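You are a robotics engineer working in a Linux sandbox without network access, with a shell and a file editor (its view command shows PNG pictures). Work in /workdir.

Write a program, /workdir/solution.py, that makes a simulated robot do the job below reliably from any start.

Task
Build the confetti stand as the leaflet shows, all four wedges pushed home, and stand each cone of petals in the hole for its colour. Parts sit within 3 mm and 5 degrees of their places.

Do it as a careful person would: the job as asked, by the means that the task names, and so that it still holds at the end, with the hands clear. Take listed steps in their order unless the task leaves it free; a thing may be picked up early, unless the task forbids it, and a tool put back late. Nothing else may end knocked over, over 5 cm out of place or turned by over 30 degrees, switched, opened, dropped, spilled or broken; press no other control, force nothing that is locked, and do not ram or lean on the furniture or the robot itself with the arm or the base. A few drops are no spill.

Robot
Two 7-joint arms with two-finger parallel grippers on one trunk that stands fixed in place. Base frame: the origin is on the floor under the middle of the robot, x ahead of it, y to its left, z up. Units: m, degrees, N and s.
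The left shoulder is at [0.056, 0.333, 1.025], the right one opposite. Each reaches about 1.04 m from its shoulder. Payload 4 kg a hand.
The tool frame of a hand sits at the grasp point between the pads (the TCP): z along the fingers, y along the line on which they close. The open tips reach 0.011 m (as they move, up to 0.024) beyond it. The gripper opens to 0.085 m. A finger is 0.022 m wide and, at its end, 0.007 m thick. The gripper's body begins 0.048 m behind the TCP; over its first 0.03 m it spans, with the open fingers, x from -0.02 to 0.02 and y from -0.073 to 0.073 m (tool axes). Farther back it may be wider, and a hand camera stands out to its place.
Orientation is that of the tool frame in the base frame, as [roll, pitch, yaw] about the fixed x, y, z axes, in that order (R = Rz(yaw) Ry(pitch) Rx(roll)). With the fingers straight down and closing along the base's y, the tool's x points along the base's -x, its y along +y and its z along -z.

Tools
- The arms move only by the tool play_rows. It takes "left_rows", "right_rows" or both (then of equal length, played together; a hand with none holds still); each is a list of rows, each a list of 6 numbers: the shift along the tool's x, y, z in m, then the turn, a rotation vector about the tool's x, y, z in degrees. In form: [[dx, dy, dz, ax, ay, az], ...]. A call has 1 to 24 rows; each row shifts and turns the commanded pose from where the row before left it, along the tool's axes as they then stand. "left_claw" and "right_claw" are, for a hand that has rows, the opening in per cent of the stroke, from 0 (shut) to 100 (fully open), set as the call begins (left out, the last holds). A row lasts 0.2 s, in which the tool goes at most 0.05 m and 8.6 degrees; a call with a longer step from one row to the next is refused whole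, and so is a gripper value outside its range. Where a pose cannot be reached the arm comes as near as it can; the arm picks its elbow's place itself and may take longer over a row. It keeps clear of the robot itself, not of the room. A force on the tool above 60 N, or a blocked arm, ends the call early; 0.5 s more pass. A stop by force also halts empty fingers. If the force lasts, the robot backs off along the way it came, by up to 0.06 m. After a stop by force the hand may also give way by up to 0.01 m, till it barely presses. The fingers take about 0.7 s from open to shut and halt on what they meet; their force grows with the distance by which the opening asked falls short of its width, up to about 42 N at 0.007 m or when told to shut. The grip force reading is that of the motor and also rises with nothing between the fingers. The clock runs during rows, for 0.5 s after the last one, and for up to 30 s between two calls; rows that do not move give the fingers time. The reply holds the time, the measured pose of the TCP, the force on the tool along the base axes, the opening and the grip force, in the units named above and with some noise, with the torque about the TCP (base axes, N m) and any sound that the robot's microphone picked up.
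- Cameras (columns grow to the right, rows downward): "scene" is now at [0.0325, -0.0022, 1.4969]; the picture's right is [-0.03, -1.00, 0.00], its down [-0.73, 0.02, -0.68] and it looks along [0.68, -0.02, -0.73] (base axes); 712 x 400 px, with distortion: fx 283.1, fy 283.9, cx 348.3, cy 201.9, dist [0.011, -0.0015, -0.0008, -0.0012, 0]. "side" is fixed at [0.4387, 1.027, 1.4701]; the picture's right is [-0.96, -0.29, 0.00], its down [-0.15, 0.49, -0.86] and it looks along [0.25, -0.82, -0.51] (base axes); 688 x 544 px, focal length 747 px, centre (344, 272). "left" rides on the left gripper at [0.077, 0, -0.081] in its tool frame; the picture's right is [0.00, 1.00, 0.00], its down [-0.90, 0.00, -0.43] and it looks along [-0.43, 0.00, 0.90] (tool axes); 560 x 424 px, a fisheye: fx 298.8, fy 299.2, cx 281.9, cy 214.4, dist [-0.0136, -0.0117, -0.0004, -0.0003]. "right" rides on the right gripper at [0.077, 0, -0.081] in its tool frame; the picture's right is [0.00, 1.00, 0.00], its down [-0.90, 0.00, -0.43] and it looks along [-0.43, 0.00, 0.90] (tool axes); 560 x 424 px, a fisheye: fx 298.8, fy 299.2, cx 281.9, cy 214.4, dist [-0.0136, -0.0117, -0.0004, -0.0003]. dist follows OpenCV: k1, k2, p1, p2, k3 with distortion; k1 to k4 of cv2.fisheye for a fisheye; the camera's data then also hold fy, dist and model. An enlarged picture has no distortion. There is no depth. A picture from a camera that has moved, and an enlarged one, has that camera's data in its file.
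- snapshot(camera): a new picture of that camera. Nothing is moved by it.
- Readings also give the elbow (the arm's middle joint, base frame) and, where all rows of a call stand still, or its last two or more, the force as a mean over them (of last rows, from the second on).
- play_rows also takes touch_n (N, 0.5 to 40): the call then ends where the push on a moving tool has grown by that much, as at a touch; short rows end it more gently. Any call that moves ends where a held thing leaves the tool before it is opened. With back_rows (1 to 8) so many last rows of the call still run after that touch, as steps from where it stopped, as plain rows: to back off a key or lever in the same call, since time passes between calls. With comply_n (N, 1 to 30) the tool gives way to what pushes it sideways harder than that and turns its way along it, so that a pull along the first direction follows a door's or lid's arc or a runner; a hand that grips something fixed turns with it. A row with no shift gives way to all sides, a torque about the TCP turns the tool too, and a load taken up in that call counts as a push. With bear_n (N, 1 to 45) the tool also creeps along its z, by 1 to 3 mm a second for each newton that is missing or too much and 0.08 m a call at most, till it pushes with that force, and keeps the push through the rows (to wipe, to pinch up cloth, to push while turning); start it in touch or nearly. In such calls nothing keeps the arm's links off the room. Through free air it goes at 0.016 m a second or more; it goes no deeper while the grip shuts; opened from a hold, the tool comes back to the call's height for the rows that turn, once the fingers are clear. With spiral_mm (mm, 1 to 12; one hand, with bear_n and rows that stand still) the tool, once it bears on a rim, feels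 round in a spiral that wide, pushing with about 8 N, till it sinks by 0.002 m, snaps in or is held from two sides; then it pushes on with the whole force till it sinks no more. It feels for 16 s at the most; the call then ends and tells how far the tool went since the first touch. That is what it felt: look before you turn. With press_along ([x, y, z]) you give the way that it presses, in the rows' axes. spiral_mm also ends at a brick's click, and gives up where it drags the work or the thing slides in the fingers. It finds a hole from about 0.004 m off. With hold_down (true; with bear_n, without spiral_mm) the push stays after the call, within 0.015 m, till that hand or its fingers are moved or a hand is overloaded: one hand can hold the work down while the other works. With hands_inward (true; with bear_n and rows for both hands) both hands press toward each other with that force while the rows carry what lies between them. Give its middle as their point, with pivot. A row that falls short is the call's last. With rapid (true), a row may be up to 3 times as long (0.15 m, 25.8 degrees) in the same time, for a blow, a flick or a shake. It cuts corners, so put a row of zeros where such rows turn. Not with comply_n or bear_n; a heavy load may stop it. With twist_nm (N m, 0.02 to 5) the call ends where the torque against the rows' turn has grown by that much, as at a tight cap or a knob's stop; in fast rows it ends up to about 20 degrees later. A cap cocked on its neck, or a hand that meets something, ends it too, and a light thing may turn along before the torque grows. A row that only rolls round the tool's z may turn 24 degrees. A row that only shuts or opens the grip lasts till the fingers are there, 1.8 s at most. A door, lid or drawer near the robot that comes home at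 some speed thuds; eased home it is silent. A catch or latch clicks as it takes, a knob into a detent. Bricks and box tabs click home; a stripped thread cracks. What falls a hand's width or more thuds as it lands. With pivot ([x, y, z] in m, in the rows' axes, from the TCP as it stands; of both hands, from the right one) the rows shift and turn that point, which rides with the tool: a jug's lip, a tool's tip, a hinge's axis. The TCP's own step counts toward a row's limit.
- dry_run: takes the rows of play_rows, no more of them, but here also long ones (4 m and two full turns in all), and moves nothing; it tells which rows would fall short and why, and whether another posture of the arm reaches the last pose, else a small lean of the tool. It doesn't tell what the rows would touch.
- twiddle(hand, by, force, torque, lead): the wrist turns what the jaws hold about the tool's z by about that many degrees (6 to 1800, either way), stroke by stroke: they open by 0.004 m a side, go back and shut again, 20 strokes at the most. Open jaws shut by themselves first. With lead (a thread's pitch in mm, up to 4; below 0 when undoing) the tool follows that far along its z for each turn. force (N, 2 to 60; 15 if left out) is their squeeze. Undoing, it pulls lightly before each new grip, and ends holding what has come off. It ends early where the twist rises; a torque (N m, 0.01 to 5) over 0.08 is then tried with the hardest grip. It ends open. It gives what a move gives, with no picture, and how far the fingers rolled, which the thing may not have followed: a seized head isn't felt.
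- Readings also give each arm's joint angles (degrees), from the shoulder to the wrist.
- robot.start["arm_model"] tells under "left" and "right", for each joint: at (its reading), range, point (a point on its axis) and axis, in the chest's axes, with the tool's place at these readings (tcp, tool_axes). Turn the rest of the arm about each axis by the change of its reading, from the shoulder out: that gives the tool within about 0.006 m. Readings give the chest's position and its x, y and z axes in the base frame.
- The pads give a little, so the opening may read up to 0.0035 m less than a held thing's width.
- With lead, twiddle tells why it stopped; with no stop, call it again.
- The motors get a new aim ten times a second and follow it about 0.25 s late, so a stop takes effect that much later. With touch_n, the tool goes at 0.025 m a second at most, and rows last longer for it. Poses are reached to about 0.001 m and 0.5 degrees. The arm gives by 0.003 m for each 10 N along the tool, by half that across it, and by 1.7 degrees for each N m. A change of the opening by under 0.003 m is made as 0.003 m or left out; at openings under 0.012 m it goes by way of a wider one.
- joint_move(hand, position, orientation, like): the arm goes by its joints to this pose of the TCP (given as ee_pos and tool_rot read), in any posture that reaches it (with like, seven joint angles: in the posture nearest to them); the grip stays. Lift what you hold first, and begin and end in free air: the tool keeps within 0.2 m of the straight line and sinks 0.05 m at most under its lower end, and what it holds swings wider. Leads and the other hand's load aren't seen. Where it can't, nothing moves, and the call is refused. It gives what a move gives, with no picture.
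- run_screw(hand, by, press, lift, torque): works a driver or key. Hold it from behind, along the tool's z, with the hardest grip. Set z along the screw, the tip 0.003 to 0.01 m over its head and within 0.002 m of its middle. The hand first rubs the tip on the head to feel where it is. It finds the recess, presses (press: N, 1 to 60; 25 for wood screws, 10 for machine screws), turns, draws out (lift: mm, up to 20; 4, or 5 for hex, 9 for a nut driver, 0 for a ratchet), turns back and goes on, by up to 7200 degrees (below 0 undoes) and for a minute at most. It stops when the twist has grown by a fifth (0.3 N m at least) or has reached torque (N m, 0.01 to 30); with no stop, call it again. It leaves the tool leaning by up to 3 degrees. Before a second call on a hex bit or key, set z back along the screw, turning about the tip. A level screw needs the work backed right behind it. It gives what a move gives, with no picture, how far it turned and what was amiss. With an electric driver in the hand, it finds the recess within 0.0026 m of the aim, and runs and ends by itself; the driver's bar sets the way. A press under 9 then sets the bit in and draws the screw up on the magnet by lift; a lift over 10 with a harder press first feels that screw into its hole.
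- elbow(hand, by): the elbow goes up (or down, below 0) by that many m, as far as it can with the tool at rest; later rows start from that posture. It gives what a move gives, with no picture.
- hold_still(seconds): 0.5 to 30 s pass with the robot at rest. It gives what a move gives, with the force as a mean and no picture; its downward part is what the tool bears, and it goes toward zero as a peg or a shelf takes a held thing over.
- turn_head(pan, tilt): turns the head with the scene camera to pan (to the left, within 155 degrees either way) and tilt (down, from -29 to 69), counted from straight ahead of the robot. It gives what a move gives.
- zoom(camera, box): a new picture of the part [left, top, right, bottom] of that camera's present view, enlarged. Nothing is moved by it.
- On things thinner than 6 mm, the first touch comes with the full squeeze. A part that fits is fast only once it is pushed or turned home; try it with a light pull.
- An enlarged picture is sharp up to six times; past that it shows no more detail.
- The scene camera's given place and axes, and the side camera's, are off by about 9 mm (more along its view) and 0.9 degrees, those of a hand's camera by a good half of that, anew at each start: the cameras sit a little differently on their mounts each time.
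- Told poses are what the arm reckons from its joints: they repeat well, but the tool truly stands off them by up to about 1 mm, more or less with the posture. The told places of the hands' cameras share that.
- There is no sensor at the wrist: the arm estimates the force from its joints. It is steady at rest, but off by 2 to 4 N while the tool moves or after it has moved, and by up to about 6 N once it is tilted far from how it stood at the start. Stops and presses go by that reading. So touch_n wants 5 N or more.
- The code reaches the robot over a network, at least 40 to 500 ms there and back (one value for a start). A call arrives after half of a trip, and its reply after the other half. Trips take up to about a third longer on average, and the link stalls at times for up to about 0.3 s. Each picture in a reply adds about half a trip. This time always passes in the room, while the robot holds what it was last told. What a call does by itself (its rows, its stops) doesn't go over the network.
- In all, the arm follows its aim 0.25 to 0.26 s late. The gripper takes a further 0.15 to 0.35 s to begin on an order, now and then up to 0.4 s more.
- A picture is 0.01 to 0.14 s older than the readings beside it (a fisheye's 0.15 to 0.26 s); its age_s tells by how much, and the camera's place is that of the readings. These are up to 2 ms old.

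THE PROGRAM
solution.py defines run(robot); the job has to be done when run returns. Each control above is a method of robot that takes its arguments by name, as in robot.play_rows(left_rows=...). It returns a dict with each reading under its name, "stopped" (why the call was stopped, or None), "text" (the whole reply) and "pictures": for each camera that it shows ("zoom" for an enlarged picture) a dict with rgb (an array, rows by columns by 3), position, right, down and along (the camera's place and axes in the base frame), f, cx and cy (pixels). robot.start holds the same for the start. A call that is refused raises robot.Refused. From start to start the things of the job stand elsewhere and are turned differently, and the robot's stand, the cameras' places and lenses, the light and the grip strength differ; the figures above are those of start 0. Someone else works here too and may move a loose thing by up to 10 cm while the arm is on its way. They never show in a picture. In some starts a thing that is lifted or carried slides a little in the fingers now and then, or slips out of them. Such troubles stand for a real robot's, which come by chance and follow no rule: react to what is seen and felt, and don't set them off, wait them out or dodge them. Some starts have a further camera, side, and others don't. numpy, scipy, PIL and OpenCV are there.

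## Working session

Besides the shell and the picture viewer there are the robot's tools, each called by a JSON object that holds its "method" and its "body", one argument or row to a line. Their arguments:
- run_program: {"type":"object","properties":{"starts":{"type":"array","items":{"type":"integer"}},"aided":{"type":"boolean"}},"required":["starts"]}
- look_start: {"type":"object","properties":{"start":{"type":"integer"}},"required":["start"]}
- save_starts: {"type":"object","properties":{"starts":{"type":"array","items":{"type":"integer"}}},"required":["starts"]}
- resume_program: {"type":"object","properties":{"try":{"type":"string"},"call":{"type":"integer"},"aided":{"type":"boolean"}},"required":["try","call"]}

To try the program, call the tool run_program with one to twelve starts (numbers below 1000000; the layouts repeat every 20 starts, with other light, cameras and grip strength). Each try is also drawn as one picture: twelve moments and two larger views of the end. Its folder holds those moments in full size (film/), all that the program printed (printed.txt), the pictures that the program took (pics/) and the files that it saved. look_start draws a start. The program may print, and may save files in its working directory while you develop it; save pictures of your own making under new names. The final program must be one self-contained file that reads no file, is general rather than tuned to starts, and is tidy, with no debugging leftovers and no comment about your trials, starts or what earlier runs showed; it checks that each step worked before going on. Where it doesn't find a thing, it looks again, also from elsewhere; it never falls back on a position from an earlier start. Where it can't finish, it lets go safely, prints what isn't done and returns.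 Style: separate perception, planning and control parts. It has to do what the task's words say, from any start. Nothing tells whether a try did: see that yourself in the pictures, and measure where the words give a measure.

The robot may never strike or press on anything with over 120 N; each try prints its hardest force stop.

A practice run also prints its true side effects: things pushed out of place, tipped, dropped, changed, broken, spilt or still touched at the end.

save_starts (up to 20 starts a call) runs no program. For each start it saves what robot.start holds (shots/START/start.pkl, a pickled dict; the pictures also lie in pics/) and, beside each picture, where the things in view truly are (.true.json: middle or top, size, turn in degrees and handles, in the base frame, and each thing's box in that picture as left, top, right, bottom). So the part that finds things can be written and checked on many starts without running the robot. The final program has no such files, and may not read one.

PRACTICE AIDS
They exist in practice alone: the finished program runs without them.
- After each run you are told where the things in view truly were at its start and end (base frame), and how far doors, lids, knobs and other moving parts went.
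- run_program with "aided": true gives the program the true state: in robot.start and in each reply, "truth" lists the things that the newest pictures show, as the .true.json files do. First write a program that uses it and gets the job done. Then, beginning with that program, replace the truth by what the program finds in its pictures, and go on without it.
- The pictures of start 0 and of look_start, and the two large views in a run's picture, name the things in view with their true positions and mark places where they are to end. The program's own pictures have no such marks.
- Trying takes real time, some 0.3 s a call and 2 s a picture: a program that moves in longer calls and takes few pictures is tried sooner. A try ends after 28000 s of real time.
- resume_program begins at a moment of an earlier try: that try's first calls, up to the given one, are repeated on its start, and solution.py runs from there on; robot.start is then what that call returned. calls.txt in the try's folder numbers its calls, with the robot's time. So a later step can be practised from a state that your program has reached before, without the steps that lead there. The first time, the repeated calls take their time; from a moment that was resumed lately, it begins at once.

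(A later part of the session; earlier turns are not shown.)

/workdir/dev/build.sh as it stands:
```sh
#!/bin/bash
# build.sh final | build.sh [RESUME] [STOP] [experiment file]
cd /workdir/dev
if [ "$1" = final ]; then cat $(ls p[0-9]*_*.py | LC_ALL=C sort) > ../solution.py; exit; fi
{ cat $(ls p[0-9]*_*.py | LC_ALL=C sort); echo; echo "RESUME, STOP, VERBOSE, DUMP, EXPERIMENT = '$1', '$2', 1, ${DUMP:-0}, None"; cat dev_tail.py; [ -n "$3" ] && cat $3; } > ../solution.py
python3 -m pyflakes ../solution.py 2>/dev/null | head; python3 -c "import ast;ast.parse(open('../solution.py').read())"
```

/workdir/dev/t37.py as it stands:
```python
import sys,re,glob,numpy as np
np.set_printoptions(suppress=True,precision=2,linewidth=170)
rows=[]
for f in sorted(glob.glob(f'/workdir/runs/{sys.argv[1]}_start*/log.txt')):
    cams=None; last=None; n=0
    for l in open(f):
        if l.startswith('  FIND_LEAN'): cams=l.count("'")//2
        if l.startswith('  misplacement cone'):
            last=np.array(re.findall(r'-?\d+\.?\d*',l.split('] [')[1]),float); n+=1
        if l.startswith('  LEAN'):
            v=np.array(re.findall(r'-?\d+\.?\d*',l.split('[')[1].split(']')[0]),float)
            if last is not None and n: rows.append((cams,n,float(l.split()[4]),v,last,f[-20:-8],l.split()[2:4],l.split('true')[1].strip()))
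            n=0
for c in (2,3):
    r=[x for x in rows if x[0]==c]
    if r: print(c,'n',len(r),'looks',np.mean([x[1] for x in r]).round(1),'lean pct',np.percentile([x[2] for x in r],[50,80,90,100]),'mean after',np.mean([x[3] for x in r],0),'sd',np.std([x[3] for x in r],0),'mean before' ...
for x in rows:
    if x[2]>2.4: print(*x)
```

```bash
cd /workdir/dev; cat p5_bench.py; cat p4_control.py
```

```text
# ======================================================================================
# Keeping track of the things
# ======================================================================================

SLIDING_IN_HAND = (4, 0.5, 4, 0.7, 4, 0.7)           # spreads for Freedom
ARM_ADRIFT = (1.2, 1.2, 1.2, 0.1, 0.1, 0.1)
FIRM_IN_HAND = (0.3, 0.15, 0.3, 0.15, 0.3, 0.15)
IN_PLACE = (0.5, 0.4, 0.2, 0.25, 0.1, 0.2)
NEAR, WIDE, DRIFTED = (2, 1.3, 0.8), (5, 3, 1.5, 0.8), (1.5, 0.8)   # how far (mm) the rounds of a fit look for edges
LANDMARKS = ("carrier", "base")                      # what the cameras are calibrated on
SEEN = 0.45                                          # the share of its edges by which a thing counts as seen


def around(point, half):
    return np.asarray(point) + half * np.vstack([np.eye(3), -np.eye(3)])


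def surroundings(things, margin):
    """Points that span the things with a level margin."""
    corners = np.vstack([thing.corners for thing in things])
    return np.vstack([corners + (x, y, 0) for x in (-margin, margin) for y in (-margin, margin)])


class Bench:
    """Where the things are, in groups that stand together, and the looks that keep this up to date."""

    def __init__(self, robot):
        self.things, self.groups = [], []
        self.machine = Machine(robot, self.things)

    def add(self, group):
        self.things += group
        self.groups.append(group)
        return group

    def named(self, name):
        return [thing for thing in self.things if thing.name == name]

    def group_of(self, thing):
        return next(group for group in self.groups if thing in group)

    def regroup(self, thing, carrier=None):
        """From now on the thing stands with the carrier, or alone."""
        self.group_of(thing).remove(thing)
        self.groups[:] = [group for group in self.groups if group]
        if carrier is None:
            self.groups.append([thing])
        else:
            self.group_of(carrier).append(thing)

    def others(self, things):
        return [thing for thing in self.things if thing not in things and not thing.lost]

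    def present(self, thing):
        """The thing's group without those that are lost."""
        return [other for other in self.group_of(thing) if not other.lost]

    def views(self, cameras, *regions):
        views = [self.machine.zoom(camera, region) for camera in cameras for region in regions]
        return [view for view in views if view is not None]

    def hover(self, target, distance, downs=(80, 65, 50)):
        """Brings the camera of a free hand to where it sees the target. Returns a list with that camera, or without."""
        machine = self.machine
        for arm in machine.arms[::1 if target[1] > 0 else -1]:
            choices = [(heading, down, distance) for down in downs for heading in (0, -35, 35, -70, 70)]
            T = None if arm.held else machine.planner.viewpoint(arm, target, choices)
            if T is not None and machine.reach(arm, T, rest=3):
                return [arm.name]
        return []

    def find_kit(self, turn):
        """Finds the carriers with their parts, if turned by less than turn, and calibrates the cameras on two."""
        machine, table = self.machine, self.machine.zoom("scene", TABLE_AREA)
        groups = {}
        for name, (shape, height, heading, parts) in KIT.items():
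            level = flat(0, 0, TABLE + height, heading)
            group = [Thing(name, shape, level)] + [Thing(part, form, level @ place) for part, form, place in parts]
            share = locate([table], group, TABLE_SPOTS, 0.16, turn, 0.008, spread=(20, 20, 15, 0.8, 0.8, 5))
            if share < 0.25 and name in LANDMARKS:
                raise Mishap(f"the {name} is not to be seen")
            T = group[0].T
            move_all(group, flat(T[0, 3], T[1, 3], level[2, 3], yaw_of(T)) @ inverse(T))
            groups[name] = group
        self.things.clear()
        self.groups.clear()
        for group in groups.values():
            self.add(group)

        pair = [groups[name] for name in LANDMARKS]
        region = np.vstack([thing.corners for group in pair for thing in group])
        views = [machine.zoom("scene", region, 0.04)]
        for arm, sign in ((machine.right, 1), (machine.left, -1)):
            for heading, down in ((70, 62), (30, 88), (-15, 72)):
                if any(machine.reach(arm, looking(region.mean(0), sign * heading, down, distance), rest=3)
                       for distance in (0.36, 0.40, 0.44)):
                    views += self.views([arm.name], region)
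            machine.home(arm)
        mounts, share = calibrate(views, pair, self.things)
        if share < 0.55 or min(sum(view.camera == arm.name for view in views) for arm in machine.arms) < 2:
            raise Mishap("the cameras' pictures don't agree")
        machine.mounts.update(mounts)
        for group in self.groups:
            if group not in pair and not self.refind(group, 0.09, 25):
                raise Mishap(f"the {group[0].name} is not where it was")

    def find_wedges(self, count):
        """Finds the wedges that lie on the table; those that don't show count as lost."""
        spots = wedge_spots(self.machine.zoom("scene", TABLE_AREA), self.things)[:count + 4]
        for _ in range(count):
            found = [wedge.middle for wedge in self.named("wedge") if not wedge.lost]
            wedge = Thing("wedge", WEDGE, shift(z=TABLE))
            wedge.lost_at = np.mean(found or TABLE_AREA, 0)
            while spots and wedge.lost:
                spot = spots.pop(0)
                if locate(self.views(["scene"], around(spot, 0.03)), [wedge], [spot], 0.012, 180, 0.002,
                          self.others([])) > 0.7:
                    wedge.lost_at = None
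            self.add([wedge])

    def refind(self, group, span, turn, cameras=("scene",)):
        """Looks for a group of things near where it was, and returns whether it is seen."""
        known, before = [thing for thing in group if not thing.lost], [thing.T for thing in group]
        views = self.views(cameras, surroundings(known, span))
        staying = overall(adjust(views, known, [sliding(known, ON_TABLE)], self.others(known), NEAR)), known[0].T
        for view in views:
            view.explain(self.others(group))
        tolerance = np.clip(known[0].shape.radius / 15, 0.0025, 0.006)
        moved = locate(views, known, [known[0].middle], span, turn, tolerance, self.others(known)) - 0.02, known[0].T
        share, T = max(staying, moved, key=lambda fit: fit[0])
        move = T @ inverse(before[group.index(known[0])]) if share > SEEN else np.eye(4)
        for thing, frame in zip(group, before):
            thing.T = move @ frame
        return share > SEEN

    def review(self):
        """Looks over all that no hand holds, follows what has been moved, and seeks what is lost."""
        for group in self.groups:
            first = group[0]
            if first.name not in RESTS and not self.refind(group, 0.12, 45) and len(group) > 1:
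                self.refind(group, 0.12, 45, ["scene", *self.hover(first.middle, 0.4)])
        lost = [thing for thing in self.things if thing.lost]
        for thing in lost:
            self.retrace(thing)
        held = [arm.held for arm in self.machine.arms]
        for group in [group for group in self.groups if group[0].name != "base" and group[0] not in held + lost]:
            parts = [thing for thing in group if thing.name in RESTS and thing not in lost]
            if parts:
                views = self.views(["scene"], surroundings(group, 0.02))
                support = adjust(views, parts, [sliding(parts, ON_TABLE)], self.others([]), NEAR)
                for part, (share, count) in support.items():
                    part.lost_at = part.middle if count > 60 and share < SEEN else None
        for thing in [thing for thing in self.things if thing.lost and thing not in lost]:
            self.retrace(thing)

    def retrace(self, thing):
        """Looks for a lost thing near where it was last and where it was taken from, and then all over the table."""
        before, places = thing.T, []
        for T in [before] + [thing.origin] * (thing.origin is not None and thing.origin is not before):
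            middle = apply(T, thing.shape.middle)
            way = thing.lost_at - middle
            places.append((T, middle + way * min(0.5, 0.06 / (np.linalg.norm(way[:2]) + MM))))
        nearest_first = sorted(TABLE_SPOTS, key=lambda spot: np.linalg.norm(spot - thing.lost_at[:2]))
        places += [(before, np.r_[spot, TABLE]) for spot in [thing.lost_at[:2], *nearest_first]]
        if self.seek_wedge(thing) if thing.name == "wedge" else any(self.seek(thing, *place) for place in places):
            thing.lost_at = None
            if misplacement(thing, before).max() > 3 * MM:
                self.regroup(thing)
        else:
            thing.T = before

    def seek(self, thing, standing, spot):
        """Looks round a spot for a plate or a cone, from the head and from above: as it stood, or however it fell."""
        scenery, radius, thing.T = self.others([thing]), thing.shape.radius, standing
        region = around(spot, radius + 0.12)
        region[:, 2] = np.clip(region[:, 2], TABLE, TABLE + 0.2)
        views = self.views(["scene"], region)
        cameras = self.hover(np.r_[spot[:2], TABLE + 0.04], 0.42)
        views += self.views(cameras, region)
        for view in views:
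            view.explain(scenery, thing.paint)
        tolerance = min(0.006, radius / 18)
        share = locate_fallen(views, thing, [standing], thing.middle, 0.02, 10, tolerance / 2, scenery, ANYHOW)
        fits = [(share, thing.T)]
        if share < 0.82:
            rises = [TRAY_HEIGHT] * (thing.name == "cone") + [2, 18]
            starts = [flat(0, 0, TABLE + rise * MM, yaw_of(standing)) @ thing.shape.resting(up)
                      for up in RESTS[thing.name] for rise in rises] + [standing]
            share = locate_fallen(views, thing, starts, spot, 0.14, 180, tolerance, scenery, ANYHOW, 0.78)
            fits.append((share, thing.T))
        share, thing.T = max(fits, key=lambda fit: fit[0])
        if share < 0.5:
            return False
        views = self.views(["scene", *cameras], surroundings([thing], 0.01))
        adjust(views, [thing], [sliding([thing], ANYHOW)], scenery, NEAR)
        if misplacement(thing, thing.laid).max() < 3.5 * MM:
            thing.T = thing.laid
        return thing.name != "sign" or face_sign(views[::-1], thing, scenery)

    def seek_wedge(self, wedge):
        """Looks for a wedge by its colour, from the head and then from above, and checks how it lies from close by."""
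        scenery, last = self.others([wedge]), wedge.T

        def lying(views, spot):
            starts = [shift(z=spot[2] - 0.007) @ WEDGE.resting(up) for up in RESTS["wedge"]]
            return locate_fallen(views, wedge, [*starts, last], spot, 0.012, 180, 0.002, scenery, ON_TABLE)

        for place in [None, wedge.lost_at[:2], *TABLE_SPOTS]:
            cameras = ["scene"] if place is None else self.hover(np.r_[place, TABLE], 0.4)
            for view in self.views(cameras, TABLE_AREA if place is None else around(np.r_[place, TABLE], 0.22)):
                for spot in wedge_spots(view, scenery)[:4]:
                    region = around(spot, 0.03)
                    views = self.views(["scene"], region)
                    views += self.views(self.hover(spot, 0.22), region)
                    share, level = lying(views, spot), wedge.T
                    askew = overall(adjust(views, [wedge], [sliding([wedge], ANYHOW)], scenery, WIDE))
                    if askew < share + 0.08:
                        wedge.T = level
                    if max(share, askew) > 0.55:
                        return True
        return False

    def measure(self, views, things, hand=None, free=(), slid=False):
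        """Fits the things to the views, and with them where each hand truly is and how it holds its part.

        Free things may have left their group a little; with slid, a held part may be anywhere on the pads.
        As the edges of thin plates are easily mistaken for each other, the best of several fits is kept.
        """
        arms = [arm for arm in self.machine.arms
                if arm is hand or arm.held in things or any(view.camera == arm.name for view in views)]
        tools = {arm: Thing("tool", None, arm.T) for arm in arms}
        held = {arm.held: arm for arm in arms if arm.held in things}
        groups = [group for group in self.groups if group[0] not in held and any(thing in things for thing in group)]
        expected = {item: item.T for item in [*views, *self.things, *tools.values()]}
        fits = []

        def put(poses):
            for item, T in poses.items():
                item.T = T

        def fit(reaches, apiece=False):
            freedoms = [Freedom([thing], (2, 2, 2, 1, 1, 1)) for thing in free]
            for arm, tool in tools.items():
                load = [arm.held] if arm.held in held else []
                freedoms.append(Freedom(load, SLIDING_IN_HAND if slid else FIRM_IN_HAND, tool))
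                riding = [view for view in views if view.camera == arm.name]
                freedoms.append(Freedom([tool, *load, *riding], ARM_ADRIFT, tool))
                freedoms[-1].moved = inverse(arm.told) @ tool.T
            for group in groups:
                freedoms.append(sliding(group, (4, 4, 0.1, 0, 0, 2 if len(group) > 1 else 5)))
                freedoms += [Freedom([thing], IN_PLACE) for thing in group[1:] if thing in things]
            if apiece:
                matches = [match for view in views for body in bodies for match in matches_alone(
                    view, body, self.others([]), 0 if body[0] in held and held[body[0]].name == view.camera else 0.008)]
                adjust(views, things, freedoms, [], (10, 5, 2.5, 1.2), matches or [])
            support = adjust(views, things, freedoms, self.others([]), reaches)
            score = sum(count * (share - 0.4) for share, count in support.values())
            fits.append((score - 10 * len(fits), support, {item: item.T for item in expected}))
            fits.sort(key=lambda entry: -entry[0])

        bodies = [[part] for part in held] + [[thing for thing in group if thing in things] for group in groups]
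        for start in ((NEAR,), (WIDE,), (DRIFTED, True)):
            put(expected)
            fit(*start)
        for part, arm in held.items() if slid else ():
            put(expected)
            own = [view for view in views if view.camera == arm.name] or views
            pads, span = arm.T @ pose(rot_x(90)), min(0.02, part.shape.radius / 3)
            move_all([part], search(views, [part], pads, span, 20, 0.002, self.others([part]))[0][1])
            fit(DRIFTED, True)
        put(fits[0][2])
        for arm, tool in tools.items():
            if arm.held in held:
                arm.grip = inverse(tool.T) @ arm.held.T
            arm.set_offset(tool.T @ inverse(arm.told))
        return fits[0][1]


# ======================================================================================
# Control
# ======================================================================================

STROKE = 0.085
LIGHTEST_GRIP = 0.45                                 # N
LOAD_LEFT = "the held thing left"


class Mishap(Exception):
    """A step did not go as planned."""


class Arm:
    """One arm's latest readings, and what it holds."""

    def __init__(self, name, start):
        self.name, self.chain = name, Chain(start, name)
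        self.offset = np.eye(4)                      # from the told pose to the one that the pictures show
        self.held, self.way, self.grip = None, None, None   # a thing, the Grip that took it, its pose in the tool frame
        self.read(start)
        self.aim = self.told

    def read(self, reply):
        reading = {key[len(self.name) + 1:]: value for key, value in reply.items() if key.startswith(self.name)}
        self.told = pose(Rotation.from_euler("xyz", reading["tool_rot"], degrees=True).as_matrix(), reading["ee_pos"])
        self.q = np.radians(reading["joint angles"])
        self.gap, self.effort = reading["finger_gap"], reading["gripper_force"]
        self.set_offset(self.offset)

    def set_offset(self, offset):
        self.offset, self.T = offset, offset @ self.told
        if self.held is not None:
            self.held.T = self.T @ self.grip

    def hold(self, thing, way):
        self.held, self.way, self.grip = thing, way, inverse(self.T) @ thing.T

    def let_go(self):
        self.held, self.way, self.grip = None, None, None

    def miss_load(self):
        """Gives up what the hand held for lost, somewhere between here and where it came from."""
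        thing, self.aim = self.held, self.told
        thing.lost_at, thing.T = thing.middle, thing.origin
        self.let_go()
        raise Mishap(f"the {thing.name} slipped out of the fingers")

    def spheres(self):
        return np.vstack([placed(self.T, hand_spheres(self.gap)), self.chain.spheres(self.q)])


class Machine:
    """Moves the arms and takes pictures."""

    def __init__(self, robot, things):
        self.robot = robot
        self.left, self.right = self.arms = [Arm(name, robot.start) for name in ("left", "right")]
        self.planner = Planner(self.arms, things)
        self.lenses = {name: robot.start["pictures"][name] for name in ("scene", "left", "right")}
        self.mounts = {name: np.eye(4) for name in self.lenses}

    def _read(self, reply):
        for arm in self.arms:
            arm.read(reply)
        for arm in self.arms:
            told = f"({arm.name} hand): {LOAD_LEFT}" in (reply["stopped"] or "")
            if arm.held is not None and (told or arm.gap < 0.0015):
                arm.miss_load()
        return reply["stopped"]

    def play(self, arm, poses, rest=0, opening=None, **options):
        """Plays one row for each pose, then some that stand still. Returns why it was stopped, or None."""
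        aims = [arm.aim] + [inverse(arm.offset) @ T for T in poses]
        aims += aims[-1:] * rest
        steps = [inverse(a) @ b for a, b in zip(aims, aims[1:])]
        rows = [[*step[:3, 3].tolist(), *np.degrees(rotvec(step[:3, :3])).tolist()] for step in steps]
        if opening is not None:
            options[arm.name + "_claw"] = float(np.clip(100 * opening / STROKE, 0, 100))
        stopped = None
        for part in np.array_split(rows, -(-len(rows) // 24)):
            stopped = stopped or self._read(self.robot.play_rows(**{arm.name + "_rows": part.tolist()}, **options))
        if stopped and LOAD_LEFT in stopped and poses:      # an empty hand: what it touched has fallen away
            arm.aim = arm.told
            passed = np.argmin([apart(arm.T, T)[0] + 0.005 * apart(arm.T, T)[1] for T in poses])
            remaining = stride(arm.T, poses[passed], 0.02) + list(poses[passed + 1:])
            return self.play(arm, remaining, rest, opening, **options)
        distance, angle = apart(aims[-1], arm.told)
        arm.aim = arm.told if stopped or distance > 0.9 * MM or angle > 0.45 else aims[-1]
        return stopped

    def line(self, arm, goal, step=0.02, **options):
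        """A straight move that may be stopped."""
        return self.play(arm, stride(arm.offset @ arm.aim, goal, step, min(7.0, 300 * step)), **options)

    def go(self, arm, goal, step=0.02, **options):
        """A straight move that has to arrive."""
        self._arrive(arm, goal, self.line(arm, goal, step, **options))

    def feel(self, arm, goal, step, force=10):
        """A straight move that ends early where the tool is stopped twice in the same place. Returns whether it was."""
        for _ in range(4):
            before = arm.T
            if not self.line(arm, goal, step, rest=1, touch_n=force):
                return False
            if apart(before, arm.T)[0] < 1.5 * MM:
                break
        return True

    def _arrive(self, arm, goal, stopped):
        def short(distance, angle):
            return apart(arm.T, goal)[0] > distance or apart(arm.T, goal)[1] > angle

        if not stopped and short(3 * MM, 1.5) and not short(0.04, 20):
            stopped = self.line(arm, goal, 0.01, rest=2)
        if stopped or short(5 * MM, 2.5):
            raise Mishap(f"the {arm.name} arm did not get there: {stopped or 'it fell short'}")

    def reach(self, arm, goal, rest=0, opening=None):
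        """Goes to the goal through free air. Returns False, without moving, if there is no way."""
        poses = self.planner.route(arm, goal, 0.044 if arm.held is None else 0.032, opening or arm.gap)
        if poses is not None:
            far = apart(arm.T, goal)[0] > 0.15
            self._arrive(arm, goal, self.play(arm, poses, rest, opening))
            if far:
                arm.set_offset(np.eye(4))
        return poses is not None

    def travel(self, arm, goal, rest=0, opening=None):
        """Goes to the goal through free air, with the other arm sent home if it is in the way."""
        if self.reach(arm, goal, rest, opening):
            return
        other = self.planner.other(arm)
        if other.held is not None or self.at_home(other) or not self.reach(other, HOME[other.name]) \
                or not self.reach(arm, goal, rest, opening):
            raise Mishap(f"no free way for the {arm.name} arm")

    def at_home(self, arm):
        distance, angle = apart(arm.T, HOME[arm.name])
        return distance < 0.01 and angle < 5

    def withdraw(self, arm):
        """Takes an empty hand back along its fingers, out of whatever it was doing."""
        if not self.at_home(arm):
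            if arm.gap < 0.004:
                self.fingers(arm, 0.014)
            if self.planner.room(arm, [arm.T], [arm.q], arm.gap)[0] < 0.03:
                self.line(arm, arm.T @ shift(z=-0.06), 0.015)

    def stand_by(self, arm):
        """Takes a hand with its load toward its home without turning it, as far as there is a way."""
        for share in (0.8, 0.5):
            if self.reach(arm, pose(arm.T[:3, :3], blend(arm.T, HOME[arm.name], share)[:3, 3])):
                return

    def home(self, arm):
        """Parks the arm, and brings its joints back to their usual posture if they have drifted."""
        goal = HOME[arm.name]
        if not self.at_home(arm):
            self.travel(arm, goal)
        usual = arm.chain.posture(goal)
        if np.abs(arm.q - usual).max() > np.radians(25):
            try:
                self._read(self.robot.joint_move(
                    hand=arm.name, position=goal[:3, 3].tolist(), like=np.degrees(usual).tolist(),
                    orientation=Rotation.from_matrix(goal[:3, :3]).as_euler("xyz", degrees=True).tolist()))
                arm.aim = arm.told
            except self.robot.Refused:
                pass

    def unwind(self, arm):
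        """Lifts the hand and rolls its last joint to the middle of its range."""
        self.go(arm, shift(z=max(0, HOME[arm.name][2, 3] - arm.T[2, 3])) @ arm.T, 0.04)
        axis = arm.chain.forward(arm.q)[2][6]
        roll = -np.degrees(arm.q[6]) * np.sign(axis @ arm.T[:3, 2])
        start = arm.offset @ arm.aim
        self.play(arm, [start @ pose(rot_z(angle)) for angle in np.linspace(0, roll, 11)[1:]])

    def fingers(self, arm, opening):
        return self.play(arm, [], rest=1, opening=opening)

    def squeezes(self, arm):
        """Whether the fingers press on something, by the mean of a few readings."""
        efforts = []
        for _ in range(3):
            self.play(arm, [], rest=1)
            efforts.append(arm.effort)
        return np.mean(efforts) > LIGHTEST_GRIP

    def pinch(self, arm, opening):
        """Closes on paper: to that opening, then afresh and ever a little further till the fingers just press."""
        for further in (0, 0.15, 0.3, 0.45, 0.7, 1.0):
            self.fingers(arm, opening - further * MM)
            if self.squeezes(arm):
                return
            self.fingers(arm, opening + 0.004)

    def face(self, pan, tilt):
        self._read(self.robot.turn_head(pan=pan, tilt=tilt))
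        self.lenses["scene"] = self.robot.snapshot(camera="scene")["pictures"]["scene"]

    def eye(self, camera):
        """The pose of a camera."""
        if camera == "scene":
            return camera_pose(self.lenses["scene"]) @ self.mounts[camera]
        return getattr(self, camera).told @ HAND_CAMERA @ self.mounts[camera]

    def zoom(self, camera, points, margin=0.01):
        """An enlarged view of the points, or None if the camera doesn't have them in sight."""
        lens = self.lenses[camera]
        size = np.array(lens["rgb"].shape[1::-1])
        local = apply(inverse(self.eye(camera)), np.reshape(points, (-1, 3)))
        off_axis = np.arctan2(np.linalg.norm(local[:, :2], axis=1), local[:, 2])
        spread = off_axis if lens.get("model") == "fisheye" else np.tan(np.minimum(off_axis, 1.3))
        pixels = lens["f"] * spread[:, None] * unit(local[:, :2]) + (lens["cx"], lens["cy"])
        slack = lens["f"] * margin / np.linalg.norm(local, axis=1).mean()
        low, high = np.maximum(pixels.min(0) - slack, 0), np.minimum(pixels.max(0) + slack, size)
        if np.any(high - low < 4):
            return None
        half = np.minimum(np.maximum((high - low) / 2, size / 14), size / 2)
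        middle = np.clip((low + high) / 2, half, size - half)
        reply = self.robot.zoom(camera=camera, box=np.r_[np.ceil(middle - half), np.floor(middle + half)].tolist())
        offset = np.eye(4) if camera == "scene" else getattr(self, camera).offset
        return View(camera, reply["pictures"]["zoom"], offset, self.mounts[camera],
                    np.vstack([arm.spheres() for arm in self.arms]))
```

```bash
cd /workdir/runs; find . -maxdepth 2 \( -name 'm[0-9]*.pkl' -o -name 'v[0-9]*.pkl' -o -name 'l[0-9]*.pkl' \) -delete; df -h /workdir | tail -1; cd ../dev; awk 'length>120' p[0-9]*_*.py; ./build.sh "" "" x_lean.py; grep -n "RESUME, STOP" ../solution.py
```

```text
/dev/vda        252G   27G   55G  33% /
2449:RESUME, STOP, VERBOSE, DUMP, EXPERIMENT = '', '', 1, 0, None
```

{"method": "run_program", "body": {
  "starts": [53,59,29,31,45,46],
  "aided": true
}}

```text
start 53: the program ran to its end; ended at 2343 s after 893 calls; force stops 0; side effects: stand cone is still touched; picture: runs/036_start53/film.png
truly, at the start (base frame, m): stand base middle [0.796, -0.002, 0.751], turned -86.0 degrees; stand side middle [0.729, -0.223, 0.845], turned -92.0 degrees; stand side middle [0.726, -0.283, 0.845], turned -92.0 degrees; front rail middle [0.717, -0.388, 0.761], turned 10.0 degrees; sign board middle [0.726, -0.437, 0.772], turned 10.0 degrees; cone shelf middle [0.536, 0.016, 0.758], turned -93.0 degrees; locking wedge middle [0.527, -0.237, 0.747], turned 66.0 degrees; locking wedge middle [0.511, -0.335, 0.747], turned -82.0 degrees; cone shelf middle [0.622, 0.011, 0.758], turned -93.0 degrees; locking wedge middle [0.573, -0.243, 0.747], turned 104.0 degrees; locking wedge middle [0.6, -0.311, 0.747], turned -84.0 degrees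; confetti cone middle [0.66, 0.424, 0.802], turned -75.0 degrees; confetti cone middle [0.748, 0.373, 0.802], turned -25.0 degrees; confetti cone middle [0.59, 0.406, 0.802], turned 25.0 degrees; confetti cone middle [0.696, 0.285, 0.802], turned 75.0 degrees; confetti cone middle [0.817, 0.391, 0.802], turned 125.0 degrees
truly, at the end (base frame, m): stand base middle [0.796, -0.002, 0.751], turned -86.0 degrees; stand side middle [0.783, 0.128, 0.859], turned -86.0 degrees; stand side middle [0.804, -0.141, 0.848], turned -86.0 degrees; front rail middle [0.713, -0.01, 0.796], turned 95.0 degrees; sign board middle [0.875, -0.004, 0.95], turned 93.0 degrees; cone shelf middle [0.826, -0.006, 0.898], turned -86.0 degrees; locking wedge middle [0.75, 0.128, 0.88], turned 94.0 degrees; locking wedge middle [0.77, -0.147, 0.866], turned -84.0 degrees; cone shelf middle [0.76, -0.009, 0.861], turned -86.0 degrees; locking wedge middle [0.818, 0.132, 0.914], turned 98.0 degrees; locking wedge middle [0.835, -0.144, 0.905], turned -82.0 degrees; confetti cone middle [0.66, 0.424, 0.802], turned -75.0 degrees; confetti cone middle [0.748, 0.373, 0.802], turned -25.0 degrees; confetti cone middle [0.82, 0.094, 0.874], turned 26.0 degrees; confetti cone middle [0.697, 0.285, 0.802], turned 75.0 degrees; confetti cone middle [0.818, 0.391, 0.802], turned 125.0 degrees
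cone 1 from the left on the upper shelf: the cone leans
cone 1 from the left on the upper shelf: the cone slipped out of the fingers
cone 1 from the left on the upper shelf: the cone slipped out of the fingers
cone 1 from the left on the upper shelf: the cone slipped out of the fingers
cone 1 from the left on the upper shelf: the stand is not where it was
cone 1 from the left on the upper shelf: the stand is not where it was
cone 1 from the left on the upper shelf: the cone is not in the hand as it was
== end t=2343 calls=893 real=3452 left: 12

start 59: the program ran to its end; ended at 1846 s after 1101 calls; force stops 0; side effects: none; picture: runs/036_start59/film.png
truly, at the start (base frame, m): stand base middle [0.791, -0.026, 0.751], turned -84.0 degrees; stand side middle [0.743, -0.242, 0.845], turned -90.0 degrees; stand side middle [0.743, -0.302, 0.845], turned -90.0 degrees; front rail middle [0.779, -0.423, 0.761], turned -18.0 degrees; sign board middle [0.764, -0.471, 0.772], turned -18.0 degrees; cone shelf middle [0.539, -0.031, 0.758], turned -89.0 degrees; locking wedge middle [0.547, -0.25, 0.747], turned 62.0 degrees; locking wedge middle [0.54, -0.318, 0.747], turned -101.0 degrees; cone shelf middle [0.625, -0.03, 0.758], turned -89.0 degrees; locking wedge middle [0.61, -0.235, 0.747], turned 100.0 degrees; locking wedge middle [0.59, -0.326, 0.747], turned -78.0 degrees; confetti cone middle [0.687, 0.419, 0.802], turned -100.0 degrees; confetti cone middle [0.745, 0.335, 0.802], turned -50.0 degrees; confetti cone middle [0.616, 0.431, 0.802], turned 0.0 degrees; confetti cone middle [0.662, 0.277, 0.802], turned 50.0 degrees; confetti cone middle [0.816, 0.323, 0.802], turned 100.0 degrees
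truly, at the end (base frame, m): stand base middle [0.791, -0.026, 0.751], turned -84.0 degrees; stand side middle [0.775, 0.109, 0.847], turned -84.0 degrees; stand side middle [0.804, -0.16, 0.847], turned -84.0 degrees; front rail middle [0.712, -0.034, 0.787], turned 96.0 degrees; sign board middle [0.867, -0.018, 0.947], turned 96.0 degrees; cone shelf middle [0.82, -0.022, 0.892], turned -84.0 degrees; locking wedge middle [0.806, 0.114, 0.904], turned 95.0 degrees; locking wedge middle [0.835, -0.159, 0.904], turned -83.0 degrees; cone shelf middle [0.755, -0.03, 0.852], turned -84.0 degrees; locking wedge middle [0.741, 0.106, 0.864], turned 96.0 degrees; locking wedge middle [0.77, -0.166, 0.864], turned -84.0 degrees; confetti cone middle [0.825, -0.07, 0.865], turned -99.0 degrees; confetti cone middle [0.762, -0.077, 0.825], turned -46.0 degrees; confetti cone middle [0.809, 0.073, 0.865], turned -1.0 degrees; confetti cone middle [0.75, 0.017, 0.825], turned 51.0 degrees; confetti cone middle [0.765, -0.127, 0.825], turned 104.0 degrees
The stand is built and filled.
== end t=1845 calls=1101 real=2450 left: 0

start 29: the program ran to its end; ended at 3128 s after 1596 calls; force stops 0; side effects: none; picture: runs/036_start29/film.png
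truly, at the start (base frame, m): stand base middle [0.808, -0.006, 0.751], turned -91.0 degrees; stand side middle [0.811, -0.227, 0.845], turned -83.0 degrees; stand side middle [0.818, -0.286, 0.845], turned -83.0 degrees; front rail middle [0.757, -0.389, 0.761], turned 0.0 degrees; sign board middle [0.756, -0.439, 0.772], turned 0.0 degrees; cone shelf middle [0.552, 0.007, 0.758], turned -88.0 degrees; locking wedge middle [0.649, -0.214, 0.747], turned 52.0 degrees; locking wedge middle [0.659, -0.309, 0.747], turned -109.0 degrees; cone shelf middle [0.638, 0.011, 0.758], turned -88.0 degrees; locking wedge middle [0.53, -0.202, 0.747], turned 117.0 degrees; locking wedge middle [0.605, -0.195, 0.747], turned -99.0 degrees; confetti cone middle [0.612, 0.384, 0.802], turned -88.0 degrees; confetti cone middle [0.686, 0.314, 0.802], turned -38.0 degrees; confetti cone middle [0.54, 0.382, 0.802], turned 12.0 degrees; confetti cone middle [0.616, 0.24, 0.802], turned 62.0 degrees; confetti cone middle [0.758, 0.316, 0.802], turned 112.0 degrees
truly, at the end (base frame, m): stand base middle [0.808, -0.006, 0.751], turned -91.0 degrees; stand side middle [0.81, 0.128, 0.847], turned -91.0 degrees; stand side middle [0.803, -0.142, 0.847], turned -91.0 degrees; front rail middle [0.728, -0.005, 0.787], turned 89.0 degrees; sign board middle [0.884, -0.008, 0.947], turned 89.0 degrees; cone shelf middle [0.837, -0.007, 0.892], turned -92.0 degrees; locking wedge middle [0.776, 0.132, 0.864], turned 89.0 degrees; locking wedge middle [0.769, -0.143, 0.864], turned -92.0 degrees; cone shelf middle [0.772, -0.006, 0.852], turned -91.0 degrees; locking wedge middle [0.841, 0.131, 0.904], turned 88.0 degrees; locking wedge middle [0.834, -0.144, 0.904], turned -91.0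 degrees; confetti cone middle [0.836, -0.055, 0.865], turned -92.0 degrees; confetti cone middle [0.772, -0.054, 0.825], turned -39.0 degrees; confetti cone middle [0.84, 0.089, 0.864], turned 6.0 degrees; confetti cone middle [0.773, 0.042, 0.825], turned 57.0 degrees; confetti cone middle [0.772, -0.101, 0.825], turned 111.0 degrees
cone 5 from the left on the lower shelf: the cone leans
cone 5 from the left on the lower shelf: the fingers did not close on the cone
cone 5 from the left on the lower shelf: the cone slipped out of the fingers
cone 5 from the left on the lower shelf: the cone slipped out of the fingers
cone 5 from the left on the lower shelf: the cone slipped out of the fingers
cone 5 from the left on the lower shelf: the fingers did not close on the cone
cone 5 from the left on the lower shelf: the fingers did not close on the cone
cone 5 from the left on the lower shelf: the cone slipped out of the fingers
cone 5 from the left on the lower shelf: the cone slipped out of the fingers
cone 5 from the left on the lower shelf: the cone slipped out of the fingers
cone 5 from the left on the lower shelf: the cone slipped out of the fingers
cone 5 from the left on the lower shelf: the cone slipped out of the fingers
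cone 5 from the left on the lower shelf: the cone slipped out of the fingers
The stand is built and filled.
== end t=3128 calls=1596 real=4013 left: 0

start 31: the program ran to its end; ended at 2494 s after 1311 calls; force stops 0; side effects: none; picture: runs/036_start31/film.png
truly, at the start (base frame, m): stand base middle [0.795, -0.004, 0.751], turned -90.0 degrees; stand side middle [0.816, -0.229, 0.845], turned -85.0 degrees; stand side middle [0.822, -0.289, 0.845], turned -85.0 degrees; front rail middle [0.681, -0.406, 0.761], turned -18.0 degrees; sign board middle [0.665, -0.453, 0.772], turned -18.0 degrees; cone shelf middle [0.555, -0.012, 0.758], turned -92.0 degrees; locking wedge middle [0.552, -0.236, 0.747], turned 78.0 degrees; locking wedge middle [0.513, -0.232, 0.747], turned -98.0 degrees; cone shelf middle [0.641, -0.015, 0.758], turned -92.0 degrees; locking wedge middle [0.67, -0.3, 0.747], turned 78.0 degrees; locking wedge middle [0.684, -0.234, 0.747], turned -85.0 degrees; confetti cone middle [0.639, 0.428, 0.802], turned -91.0 degrees; confetti cone middle [0.71, 0.354, 0.802], turned -41.0 degrees; confetti cone middle [0.567, 0.429, 0.802], turned 9.0 degrees; confetti cone middle [0.636, 0.284, 0.802], turned 59.0 degrees; confetti cone middle [0.782, 0.353, 0.802], turned 109.0 degrees
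truly, at the end (base frame, m): stand base middle [0.795, -0.004, 0.751], turned -90.0 degrees; stand side middle [0.792, 0.132, 0.847], turned -90.0 degrees; stand side middle [0.792, -0.138, 0.847], turned -90.0 degrees; front rail middle [0.715, -0.003, 0.787], turned 90.0 degrees; sign board middle [0.87, -0.003, 0.947], turned 90.0 degrees; cone shelf middle [0.824, -0.003, 0.892], turned -90.0 degrees; locking wedge middle [0.824, 0.135, 0.904], turned 90.0 degrees; locking wedge middle [0.824, -0.141, 0.904], turned -90.0 degrees; cone shelf middle [0.758, -0.003, 0.852], turned -90.0 degrees; locking wedge middle [0.758, 0.135, 0.864], turned 90.0 degrees; locking wedge middle [0.758, -0.14, 0.864], turned -90.0 degrees; confetti cone middle [0.823, -0.05, 0.865], turned -90.0 degrees; confetti cone middle [0.758, -0.051, 0.825], turned -35.0 degrees; confetti cone middle [0.823, 0.093, 0.865], turned 8.0 degrees; confetti cone middle [0.758, 0.045, 0.825], turned 58.0 degrees; confetti cone middle [0.758, -0.099, 0.824], turned 112.0 degrees
cone 3 from the left on the lower shelf: the cone leans
cone 3 from the left on the lower shelf: the fingers met something on the way to the cone
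cone 3 from the left on the lower shelf: the cone slipped out of the fingers
cone 3 from the left on the lower shelf: the cone slipped out of the fingers
cone 3 from the left on the lower shelf: the fingers met something on the way to the cone
cone 3 from the left on the lower shelf: the cone slipped out of the fingers
The stand is built and filled.
== end t=2494 calls=1311 real=3254 left: 0

start 45: the program ran to its end; ended at 1736 s after 1028 calls; force stops 0; side effects: none; picture: runs/036_start45/film.png
truly, at the start (base frame, m): stand base middle [0.806, -0.002, 0.751], turned -90.0 degrees; stand side middle [0.74, -0.24, 0.845], turned -93.0 degrees; stand side middle [0.737, -0.3, 0.845], turned -93.0 degrees; front rail middle [0.726, -0.416, 0.761], turned 7.0 degrees; sign board middle [0.732, -0.466, 0.772], turned 7.0 degrees; cone shelf middle [0.519, -0.022, 0.758], turned -90.0 degrees; locking wedge middle [0.556, -0.237, 0.747], turned 111.0 degrees; locking wedge middle [0.536, -0.336, 0.747], turned -110.0 degrees; cone shelf middle [0.605, -0.021, 0.758], turned -90.0 degrees; locking wedge middle [0.611, -0.247, 0.747], turned 85.0 degrees; locking wedge middle [0.588, -0.332, 0.747], turned -73.0 degrees; confetti cone middle [0.647, 0.406, 0.802], turned -89.0 degrees; confetti cone middle [0.721, 0.335, 0.802], turned -39.0 degrees; confetti cone middle [0.575, 0.404, 0.802], turned 11.0 degrees; confetti cone middle [0.651, 0.262, 0.802], turned 61.0 degrees; confetti cone middle [0.793, 0.337, 0.802], turned 111.0 degrees
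truly, at the end (base frame, m): stand base middle [0.806, -0.002, 0.751], turned -90.0 degrees; stand side middle [0.804, 0.133, 0.847], turned -90.0 degrees; stand side middle [0.803, -0.137, 0.847], turned -90.0 degrees; front rail middle [0.726, -0.002, 0.787], turned 90.0 degrees; sign board middle [0.881, -0.003, 0.947], turned 90.0 degrees; cone shelf middle [0.835, -0.002, 0.892], turned -90.0 degrees; locking wedge middle [0.836, 0.135, 0.904], turned 90.0 degrees; locking wedge middle [0.77, -0.139, 0.864], turned -90.0 degrees; cone shelf middle [0.77, -0.002, 0.852], turned -90.0 degrees; locking wedge middle [0.771, 0.135, 0.864], turned 90.0 degrees; locking wedge middle [0.835, -0.139, 0.904], turned -90.0 degrees; confetti cone middle [0.834, -0.05, 0.865], turned -90.0 degrees; confetti cone middle [0.77, -0.052, 0.825], turned -38.0 degrees; confetti cone middle [0.834, 0.093, 0.865], turned 7.0 degrees; confetti cone middle [0.771, 0.045, 0.825], turned 59.0 degrees; confetti cone middle [0.77, -0.099, 0.825], turned 112.0 degrees
the upper right wedge: the wedge is not where it was
The stand is built and filled.
== end t=1736 calls=1028 real=2213 left: 0

start 46: the program ran to its end; ended at 2053 s after 1051 calls; force stops 0; side effects: none; picture: runs/036_start46/film.png
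truly, at the start (base frame, m): stand base middle [0.78, 0.007, 0.751], turned -92.0 degrees; stand side middle [0.731, -0.237, 0.845], turned -86.0 degrees; stand side middle [0.735, -0.296, 0.845], turned -86.0 degrees; front rail middle [0.766, -0.399, 0.761], turned 0.0 degrees; sign board middle [0.766, -0.449, 0.772], turned 0.0 degrees; cone shelf middle [0.528, 0.019, 0.758], turned -89.0 degrees; locking wedge middle [0.541, -0.235, 0.747], turned 70.0 degrees; locking wedge middle [0.551, -0.302, 0.747], turned -116.0 degrees; cone shelf middle [0.614, 0.02, 0.758], turned -89.0 degrees; locking wedge middle [0.594, -0.214, 0.747], turned 75.0 degrees; locking wedge middle [0.597, -0.314, 0.747], turned -71.0 degrees; confetti cone middle [0.648, 0.406, 0.802], turned -88.0 degrees; confetti cone middle [0.722, 0.336, 0.802], turned -38.0 degrees; confetti cone middle [0.576, 0.403, 0.802], turned 12.0 degrees; confetti cone middle [0.653, 0.262, 0.802], turned 62.0 degrees; confetti cone middle [0.794, 0.338, 0.802], turned 112.0 degrees
truly, at the end (base frame, m): stand base middle [0.78, 0.008, 0.751], turned -92.0 degrees; stand side middle [0.783, 0.143, 0.847], turned -92.0 degrees; stand side middle [0.774, -0.127, 0.847], turned -92.0 degrees; front rail middle [0.7, 0.011, 0.787], turned 88.0 degrees; sign board middle [0.856, 0.005, 0.947], turned 88.0 degrees; cone shelf middle [0.81, 0.007, 0.892], turned -92.0 degrees; locking wedge middle [0.749, 0.146, 0.864], turned 88.0 degrees; locking wedge middle [0.805, -0.13, 0.904], turned -92.0 degrees; cone shelf middle [0.744, 0.009, 0.852], turned -92.0 degrees; locking wedge middle [0.814, 0.144, 0.904], turned 89.0 degrees; locking wedge middle [0.74, -0.127, 0.864], turned -92.0 degrees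; confetti cone middle [0.808, -0.041, 0.865], turned -92.0 degrees; confetti cone middle [0.742, -0.04, 0.824], turned -39.0 degrees; confetti cone middle [0.812, 0.103, 0.865], turned 5.0 degrees; confetti cone middle [0.746, 0.057, 0.825], turned 59.0 degrees; confetti cone middle [0.74, -0.088, 0.825], turned 110.0 degrees
The stand is built and filled.
== end t=2052 calls=1051 real=2473 left: 0
```

```bash
cd /workdir/dev; python3 t37.py 036; grep -E "^==|^  LEAN|CLOSE MISS|^cone|OFFSET" ../runs/036_start53/log.txt | tail -40 | cut -c1-260
```

```text
3 n 97 looks 2.7 lean pct [2.1  3.48 4.3  8.9 ] mean after [ 0.18  0.44  0.12 -1.02  0.65 -0.  ] sd [0.81 0.46 0.36 1.2  2.24 0.04] mean before [ 0.16  0.11  0.14  0.09 -0.03  0.04]
3 1 4.3 [ 1.4  1.  -0.3 -2.4  3.4  0. ] [-0.2  0.5 -0.2  0.  -0.   0. ] /036_start29 ['lower', '-96'] (4, [-0.9, -1.2, -1.1])
3 1 5.8 [-2.   0.4  0.3 -0.7 -6.   0.1] [-0.1  0.6  0.4  0.  -0.   0. ] /036_start29 ['lower', '-96'] (6, [4.3, 0.0, -1.0])
3 2 4.6 [ 1.1  0.8  0.6 -1.9  3.7  0. ] [ 0.2 -0.1  1.6 -0.  -0.  -0. ] /036_start29 ['lower', '0'] None
3 12 8.5 [-2.7 -1.2  0.8  3.4 -7.7 -0. ] [ 10.7   2.4 -11.9  -5.  -17.4 173.4] /036_start29 ['lower', '-96'] (9, [5.8, 2.0, -0.5])
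3 2 3.4 [ 0.5  1.1 -0.5 -2.6  1.6  0. ] [-0.3  0.1 -0.2 -0.   0.  -0. ] /036_start31 ['upper', '0'] None
3 3 2.7 [ 0.5 -0.4  0.1  1.   1.9  0. ] [-0.1  0.5 -0.1  0.  -0.  -0. ] /036_start31 ['upper', '-48'] (2, [-0.6, 0.7, -1.4])
3 2 3.6 [-1.2  0.5  0.1 -0.6 -3.6 -0.1] [-0.6 -0.   1.4  0.  -0.  -0. ] /036_start31 ['lower', '96'] None
3 1 2.7 [-0.8  0.3 -0.  -0.1 -2.7 -0. ] [-0.3  0.3 -0.3  0.  -0.   0. ] /036_start31 ['lower', '96'] None
3 3 5.0 [ 1.5  0.4  0.7 -1.1  4.5  0. ] [-0.1 -0.2  0.2 -0.   0.  -0. ] /036_start31 ['lower', '0'] None
3 1 4.9 [ 1.2  0.7  0.7 -1.9  4.  -0. ] [ 0.3  0.5  0.2 -0.  -0.  -0. ] /036_start31 ['lower', '0'] None
3 2 4.3 [ 0.3  1.3  0.4 -3.4  1.8 -0.2] [-0.3  0.   0.3 -0.  -0.  -0. ] /036_start31 ['lower', '0'] None
3 13 8.9 [-3.5 -1.5  1.   3.9 -8.3 -0. ] [   5.9   -1.1   -8.3   13.8   14.6 -169.5] /036_start31 ['lower', '0'] None
3 3 3.5 [ 1.1  0.6  0.  -1.5  3.3  0. ] [ 0.   0.3  0.7 -0.   0.   0. ] /036_start45 ['upper', '96'] (3, [-2.7, -1.4, -0.1])
3 1 2.9 [ 0.8  0.8 -0.  -2.1  2.2  0. ] [ 0.   0.3 -0.5  0.  -0.   0. ] /036_start45 ['upper', '96'] (3, [-2.5, -1.6, -0.4])
3 3 3.3 [ 1.   0.6 -0.3 -1.4  2.9  0. ] [ 0.3  0.3  1.3 -0.   0.   0. ] /036_start45 ['upper', '0'] None
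3 2 2.7 [ 0.5  1.  -0.2 -2.5  0.9 -0. ] [ 0.2 -0.4 -0.2 -0.  -0.  -0. ] /036_start45 ['lower', '-96'] (2, [-0.5, -2.3, -0.3])
3 6 2.9 [-0.4  1.  -0.3 -2.9 -0.7 -0.1] [-0.2  0.7 -0.2  0.  -0.   0. ] /036_start45 ['lower', '-48'] (3, [0.7, -2.6, -1.5])
3 2 3.1 [ 1.1 -0.  -0.  -0.   3.3  0. ] [ 0.1 -0.2  1.6  0.  -0.   0. ] /036_start46 ['upper', '96'] (3, [-2.3, -0.7, 0.1])
3 3 2.7 [ 0.7  0.5 -0.1 -1.2  2.4  0. ] [-0.2 -0.2  0.5 -0.  -0.  -0. ] /036_start46 ['upper', '96'] (2, [-1.1, -0.6, -0.1])
3 1 2.6 [-0.9  0.6 -0.4 -2.1 -2.1  0.1] [ 0.3  0.3  0.2  0.  -0.   0. ] /036_start46 ['upper', '0'] None
3 3 3.0 [-0.9  0.1 -0.   0.7 -2.9 -0. ] [-0.6  0.4  1.5 -0.  -0.  -0. ] /036_start46 ['lower', '96'] None
3 1 2.9 [-1.  -0.1  0.   0.7 -2.9 -0. ] [-0.1  0.1 -0.1  0.  -0.   0. ] /036_start46 ['lower', '96'] None
3 1 3.0 [ 0.6  1.2 -0.1 -2.8  0.8 -0. ] [ 0.2  0.5  0.  -0.   0.   0. ] /036_start46 ['lower', '-96'] (3, [-0.5, -2.0, -0.4])
3 2 4.1 [ 0.9  0.8  0.7 -2.1  3.3  0. ] [ 0.   0.5  1.  -0.  -0.   0. ] /036_start46 ['lower', '0'] None
3 4 4.3 [ 0.5  0.9  0.5 -2.6  2.5 -0. ] [-0.2 -0.2 -0.2 -0.   0.   0. ] /036_start46 ['lower', '0'] None
3 2 3.6 [ 1.3  0.2 -0.1 -0.8  3.7 -0. ] [-0.   0.3  1.1 -0.  -0.  -0. ] /036_start53 ['upper', '96'] (3, [-3.2, 0.1, 0.1])
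3 2 4.0 [ 1.2  0.8  0.  -2.4  3.4 -0. ] [ 0.6  0.5  0.2 -0.  -0.  -0. ] /036_start53 ['upper', '96'] (4, [-2.5, -0.9, -0.0])
3 5 4.2 [ 0.9  1.1  0.1 -3.3  2.9 -0.1] [ 0.   0.9  0.2 -0.   0.   0. ] /036_start53 ['upper', '96'] (4, [-2.6, -0.9, -0.1])
3 2 5.1 [ 1.9  0.2  0.2 -0.9  5.3  0. ] [ 0.4 -0.1  0.7 -0.  -0.  -0. ] /036_start59 ['upper', '96'] (5, [-3.7, -1.9, -0.2])
3 2 2.9 [ 0.8  0.5  0.  -1.9  2.4 -0. ] [-0.5  0.4 -0.2 -0.   0.   0. ] /036_start59 ['upper', '96'] (3, [-1.9, -1.7, -0.3])
3 2 5.1 [ 1.6  1.1  0.8 -2.7  4.3  0. ] [ 0.2  0.5 -0.3  0.   0.  -0. ] /036_start59 ['upper', '48'] None
3 1 3.5 [ 1.1  0.9  0.4 -1.9  2.9  0. ] [0.4 0.7 0.6 0.  0.  0. ] /036_start59 ['upper', '48'] None
3 2 3.6 [ 0.6 -1.2  0.2  2.3  1.9  0.1] [ 0.1 -0.   0.  -0.  -0.   0. ] /036_start59 ['upper', '-48'] (3, [-2.0, -0.0, -1.0])
3 1 3.1 [ 0.5  1.1  0.1 -3.   1.1  0.1] [ 0.2 -0.2 -0.3 -0.  -0.  -0. ] /036_start59 ['lower', '-96'] (3, [-0.1, -2.1, -1.0])
3 2 5.0 [ 1.5  0.5  0.7 -1.8  4.6  0. ] [ 0.5  0.   0.6  0.   0.  -0. ] /036_start59 ['lower', '0'] None
3 2 3.4 [ 0.6  0.7  0.6 -1.9  2.3  0. ] [-0.   0.3  0.3 -0.   0.   0. ] /036_start59 ['lower', '0'] None
== finding the kit at call 0 t=0 real=0
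== the left side at call 40 t=86 real=181
== the right side at call 74 t=147 real=233
== the front rail at call 98 t=183 real=269
== the upper shelf at call 129 t=231 real=320
== the lower shelf at call 196 t=321 real=439
== the upper right wedge at call 249 t=408 real=550
== the lower right wedge at call 284 t=471 real=609
== the upper left wedge at call 317 t=526 real=660
== the lower left wedge at call 352 t=588 real=716
== the sign at call 386 t=650 real=776
== cone 1 from the left on the upper shelf at call 432 t=737 real=863
  OFFSET 0.857919531926292 0.5137840759885148
  LEAN cone upper 96 3.6 [ 1.3  0.2 -0.1 -0.8  3.7 -0. ] true (3, [-3.2, 0.1, 0.1])
  LEAN cone upper 96 4.0 [ 1.2  0.8  0.  -2.4  3.4 -0. ] true (4, [-2.5, -0.9, -0.0])
  LEAN cone upper 96 4.2 [ 0.9  1.1  0.1 -3.3  2.9 -0.1] true (4, [-2.6, -0.9, -0.1])
cone 1 from the left on the upper shelf: the cone leans
cone 1 from the left on the upper shelf: the cone slipped out of the fingers
cone 1 from the left on the upper shelf: the cone slipped out of the fingers
cone 1 from the left on the upper shelf: the cone slipped out of the fingers
cone 1 from the left on the upper shelf: the stand is not where it was
cone 1 from the left on the upper shelf: the stand is not where it was
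cone 1 from the left on the upper shelf: the cone is not in the hand as it was
== cone 5 from the left on the upper shelf at call 893 t=2343 real=3452
== end t=2343 calls=893 real=3452 left: 12
```

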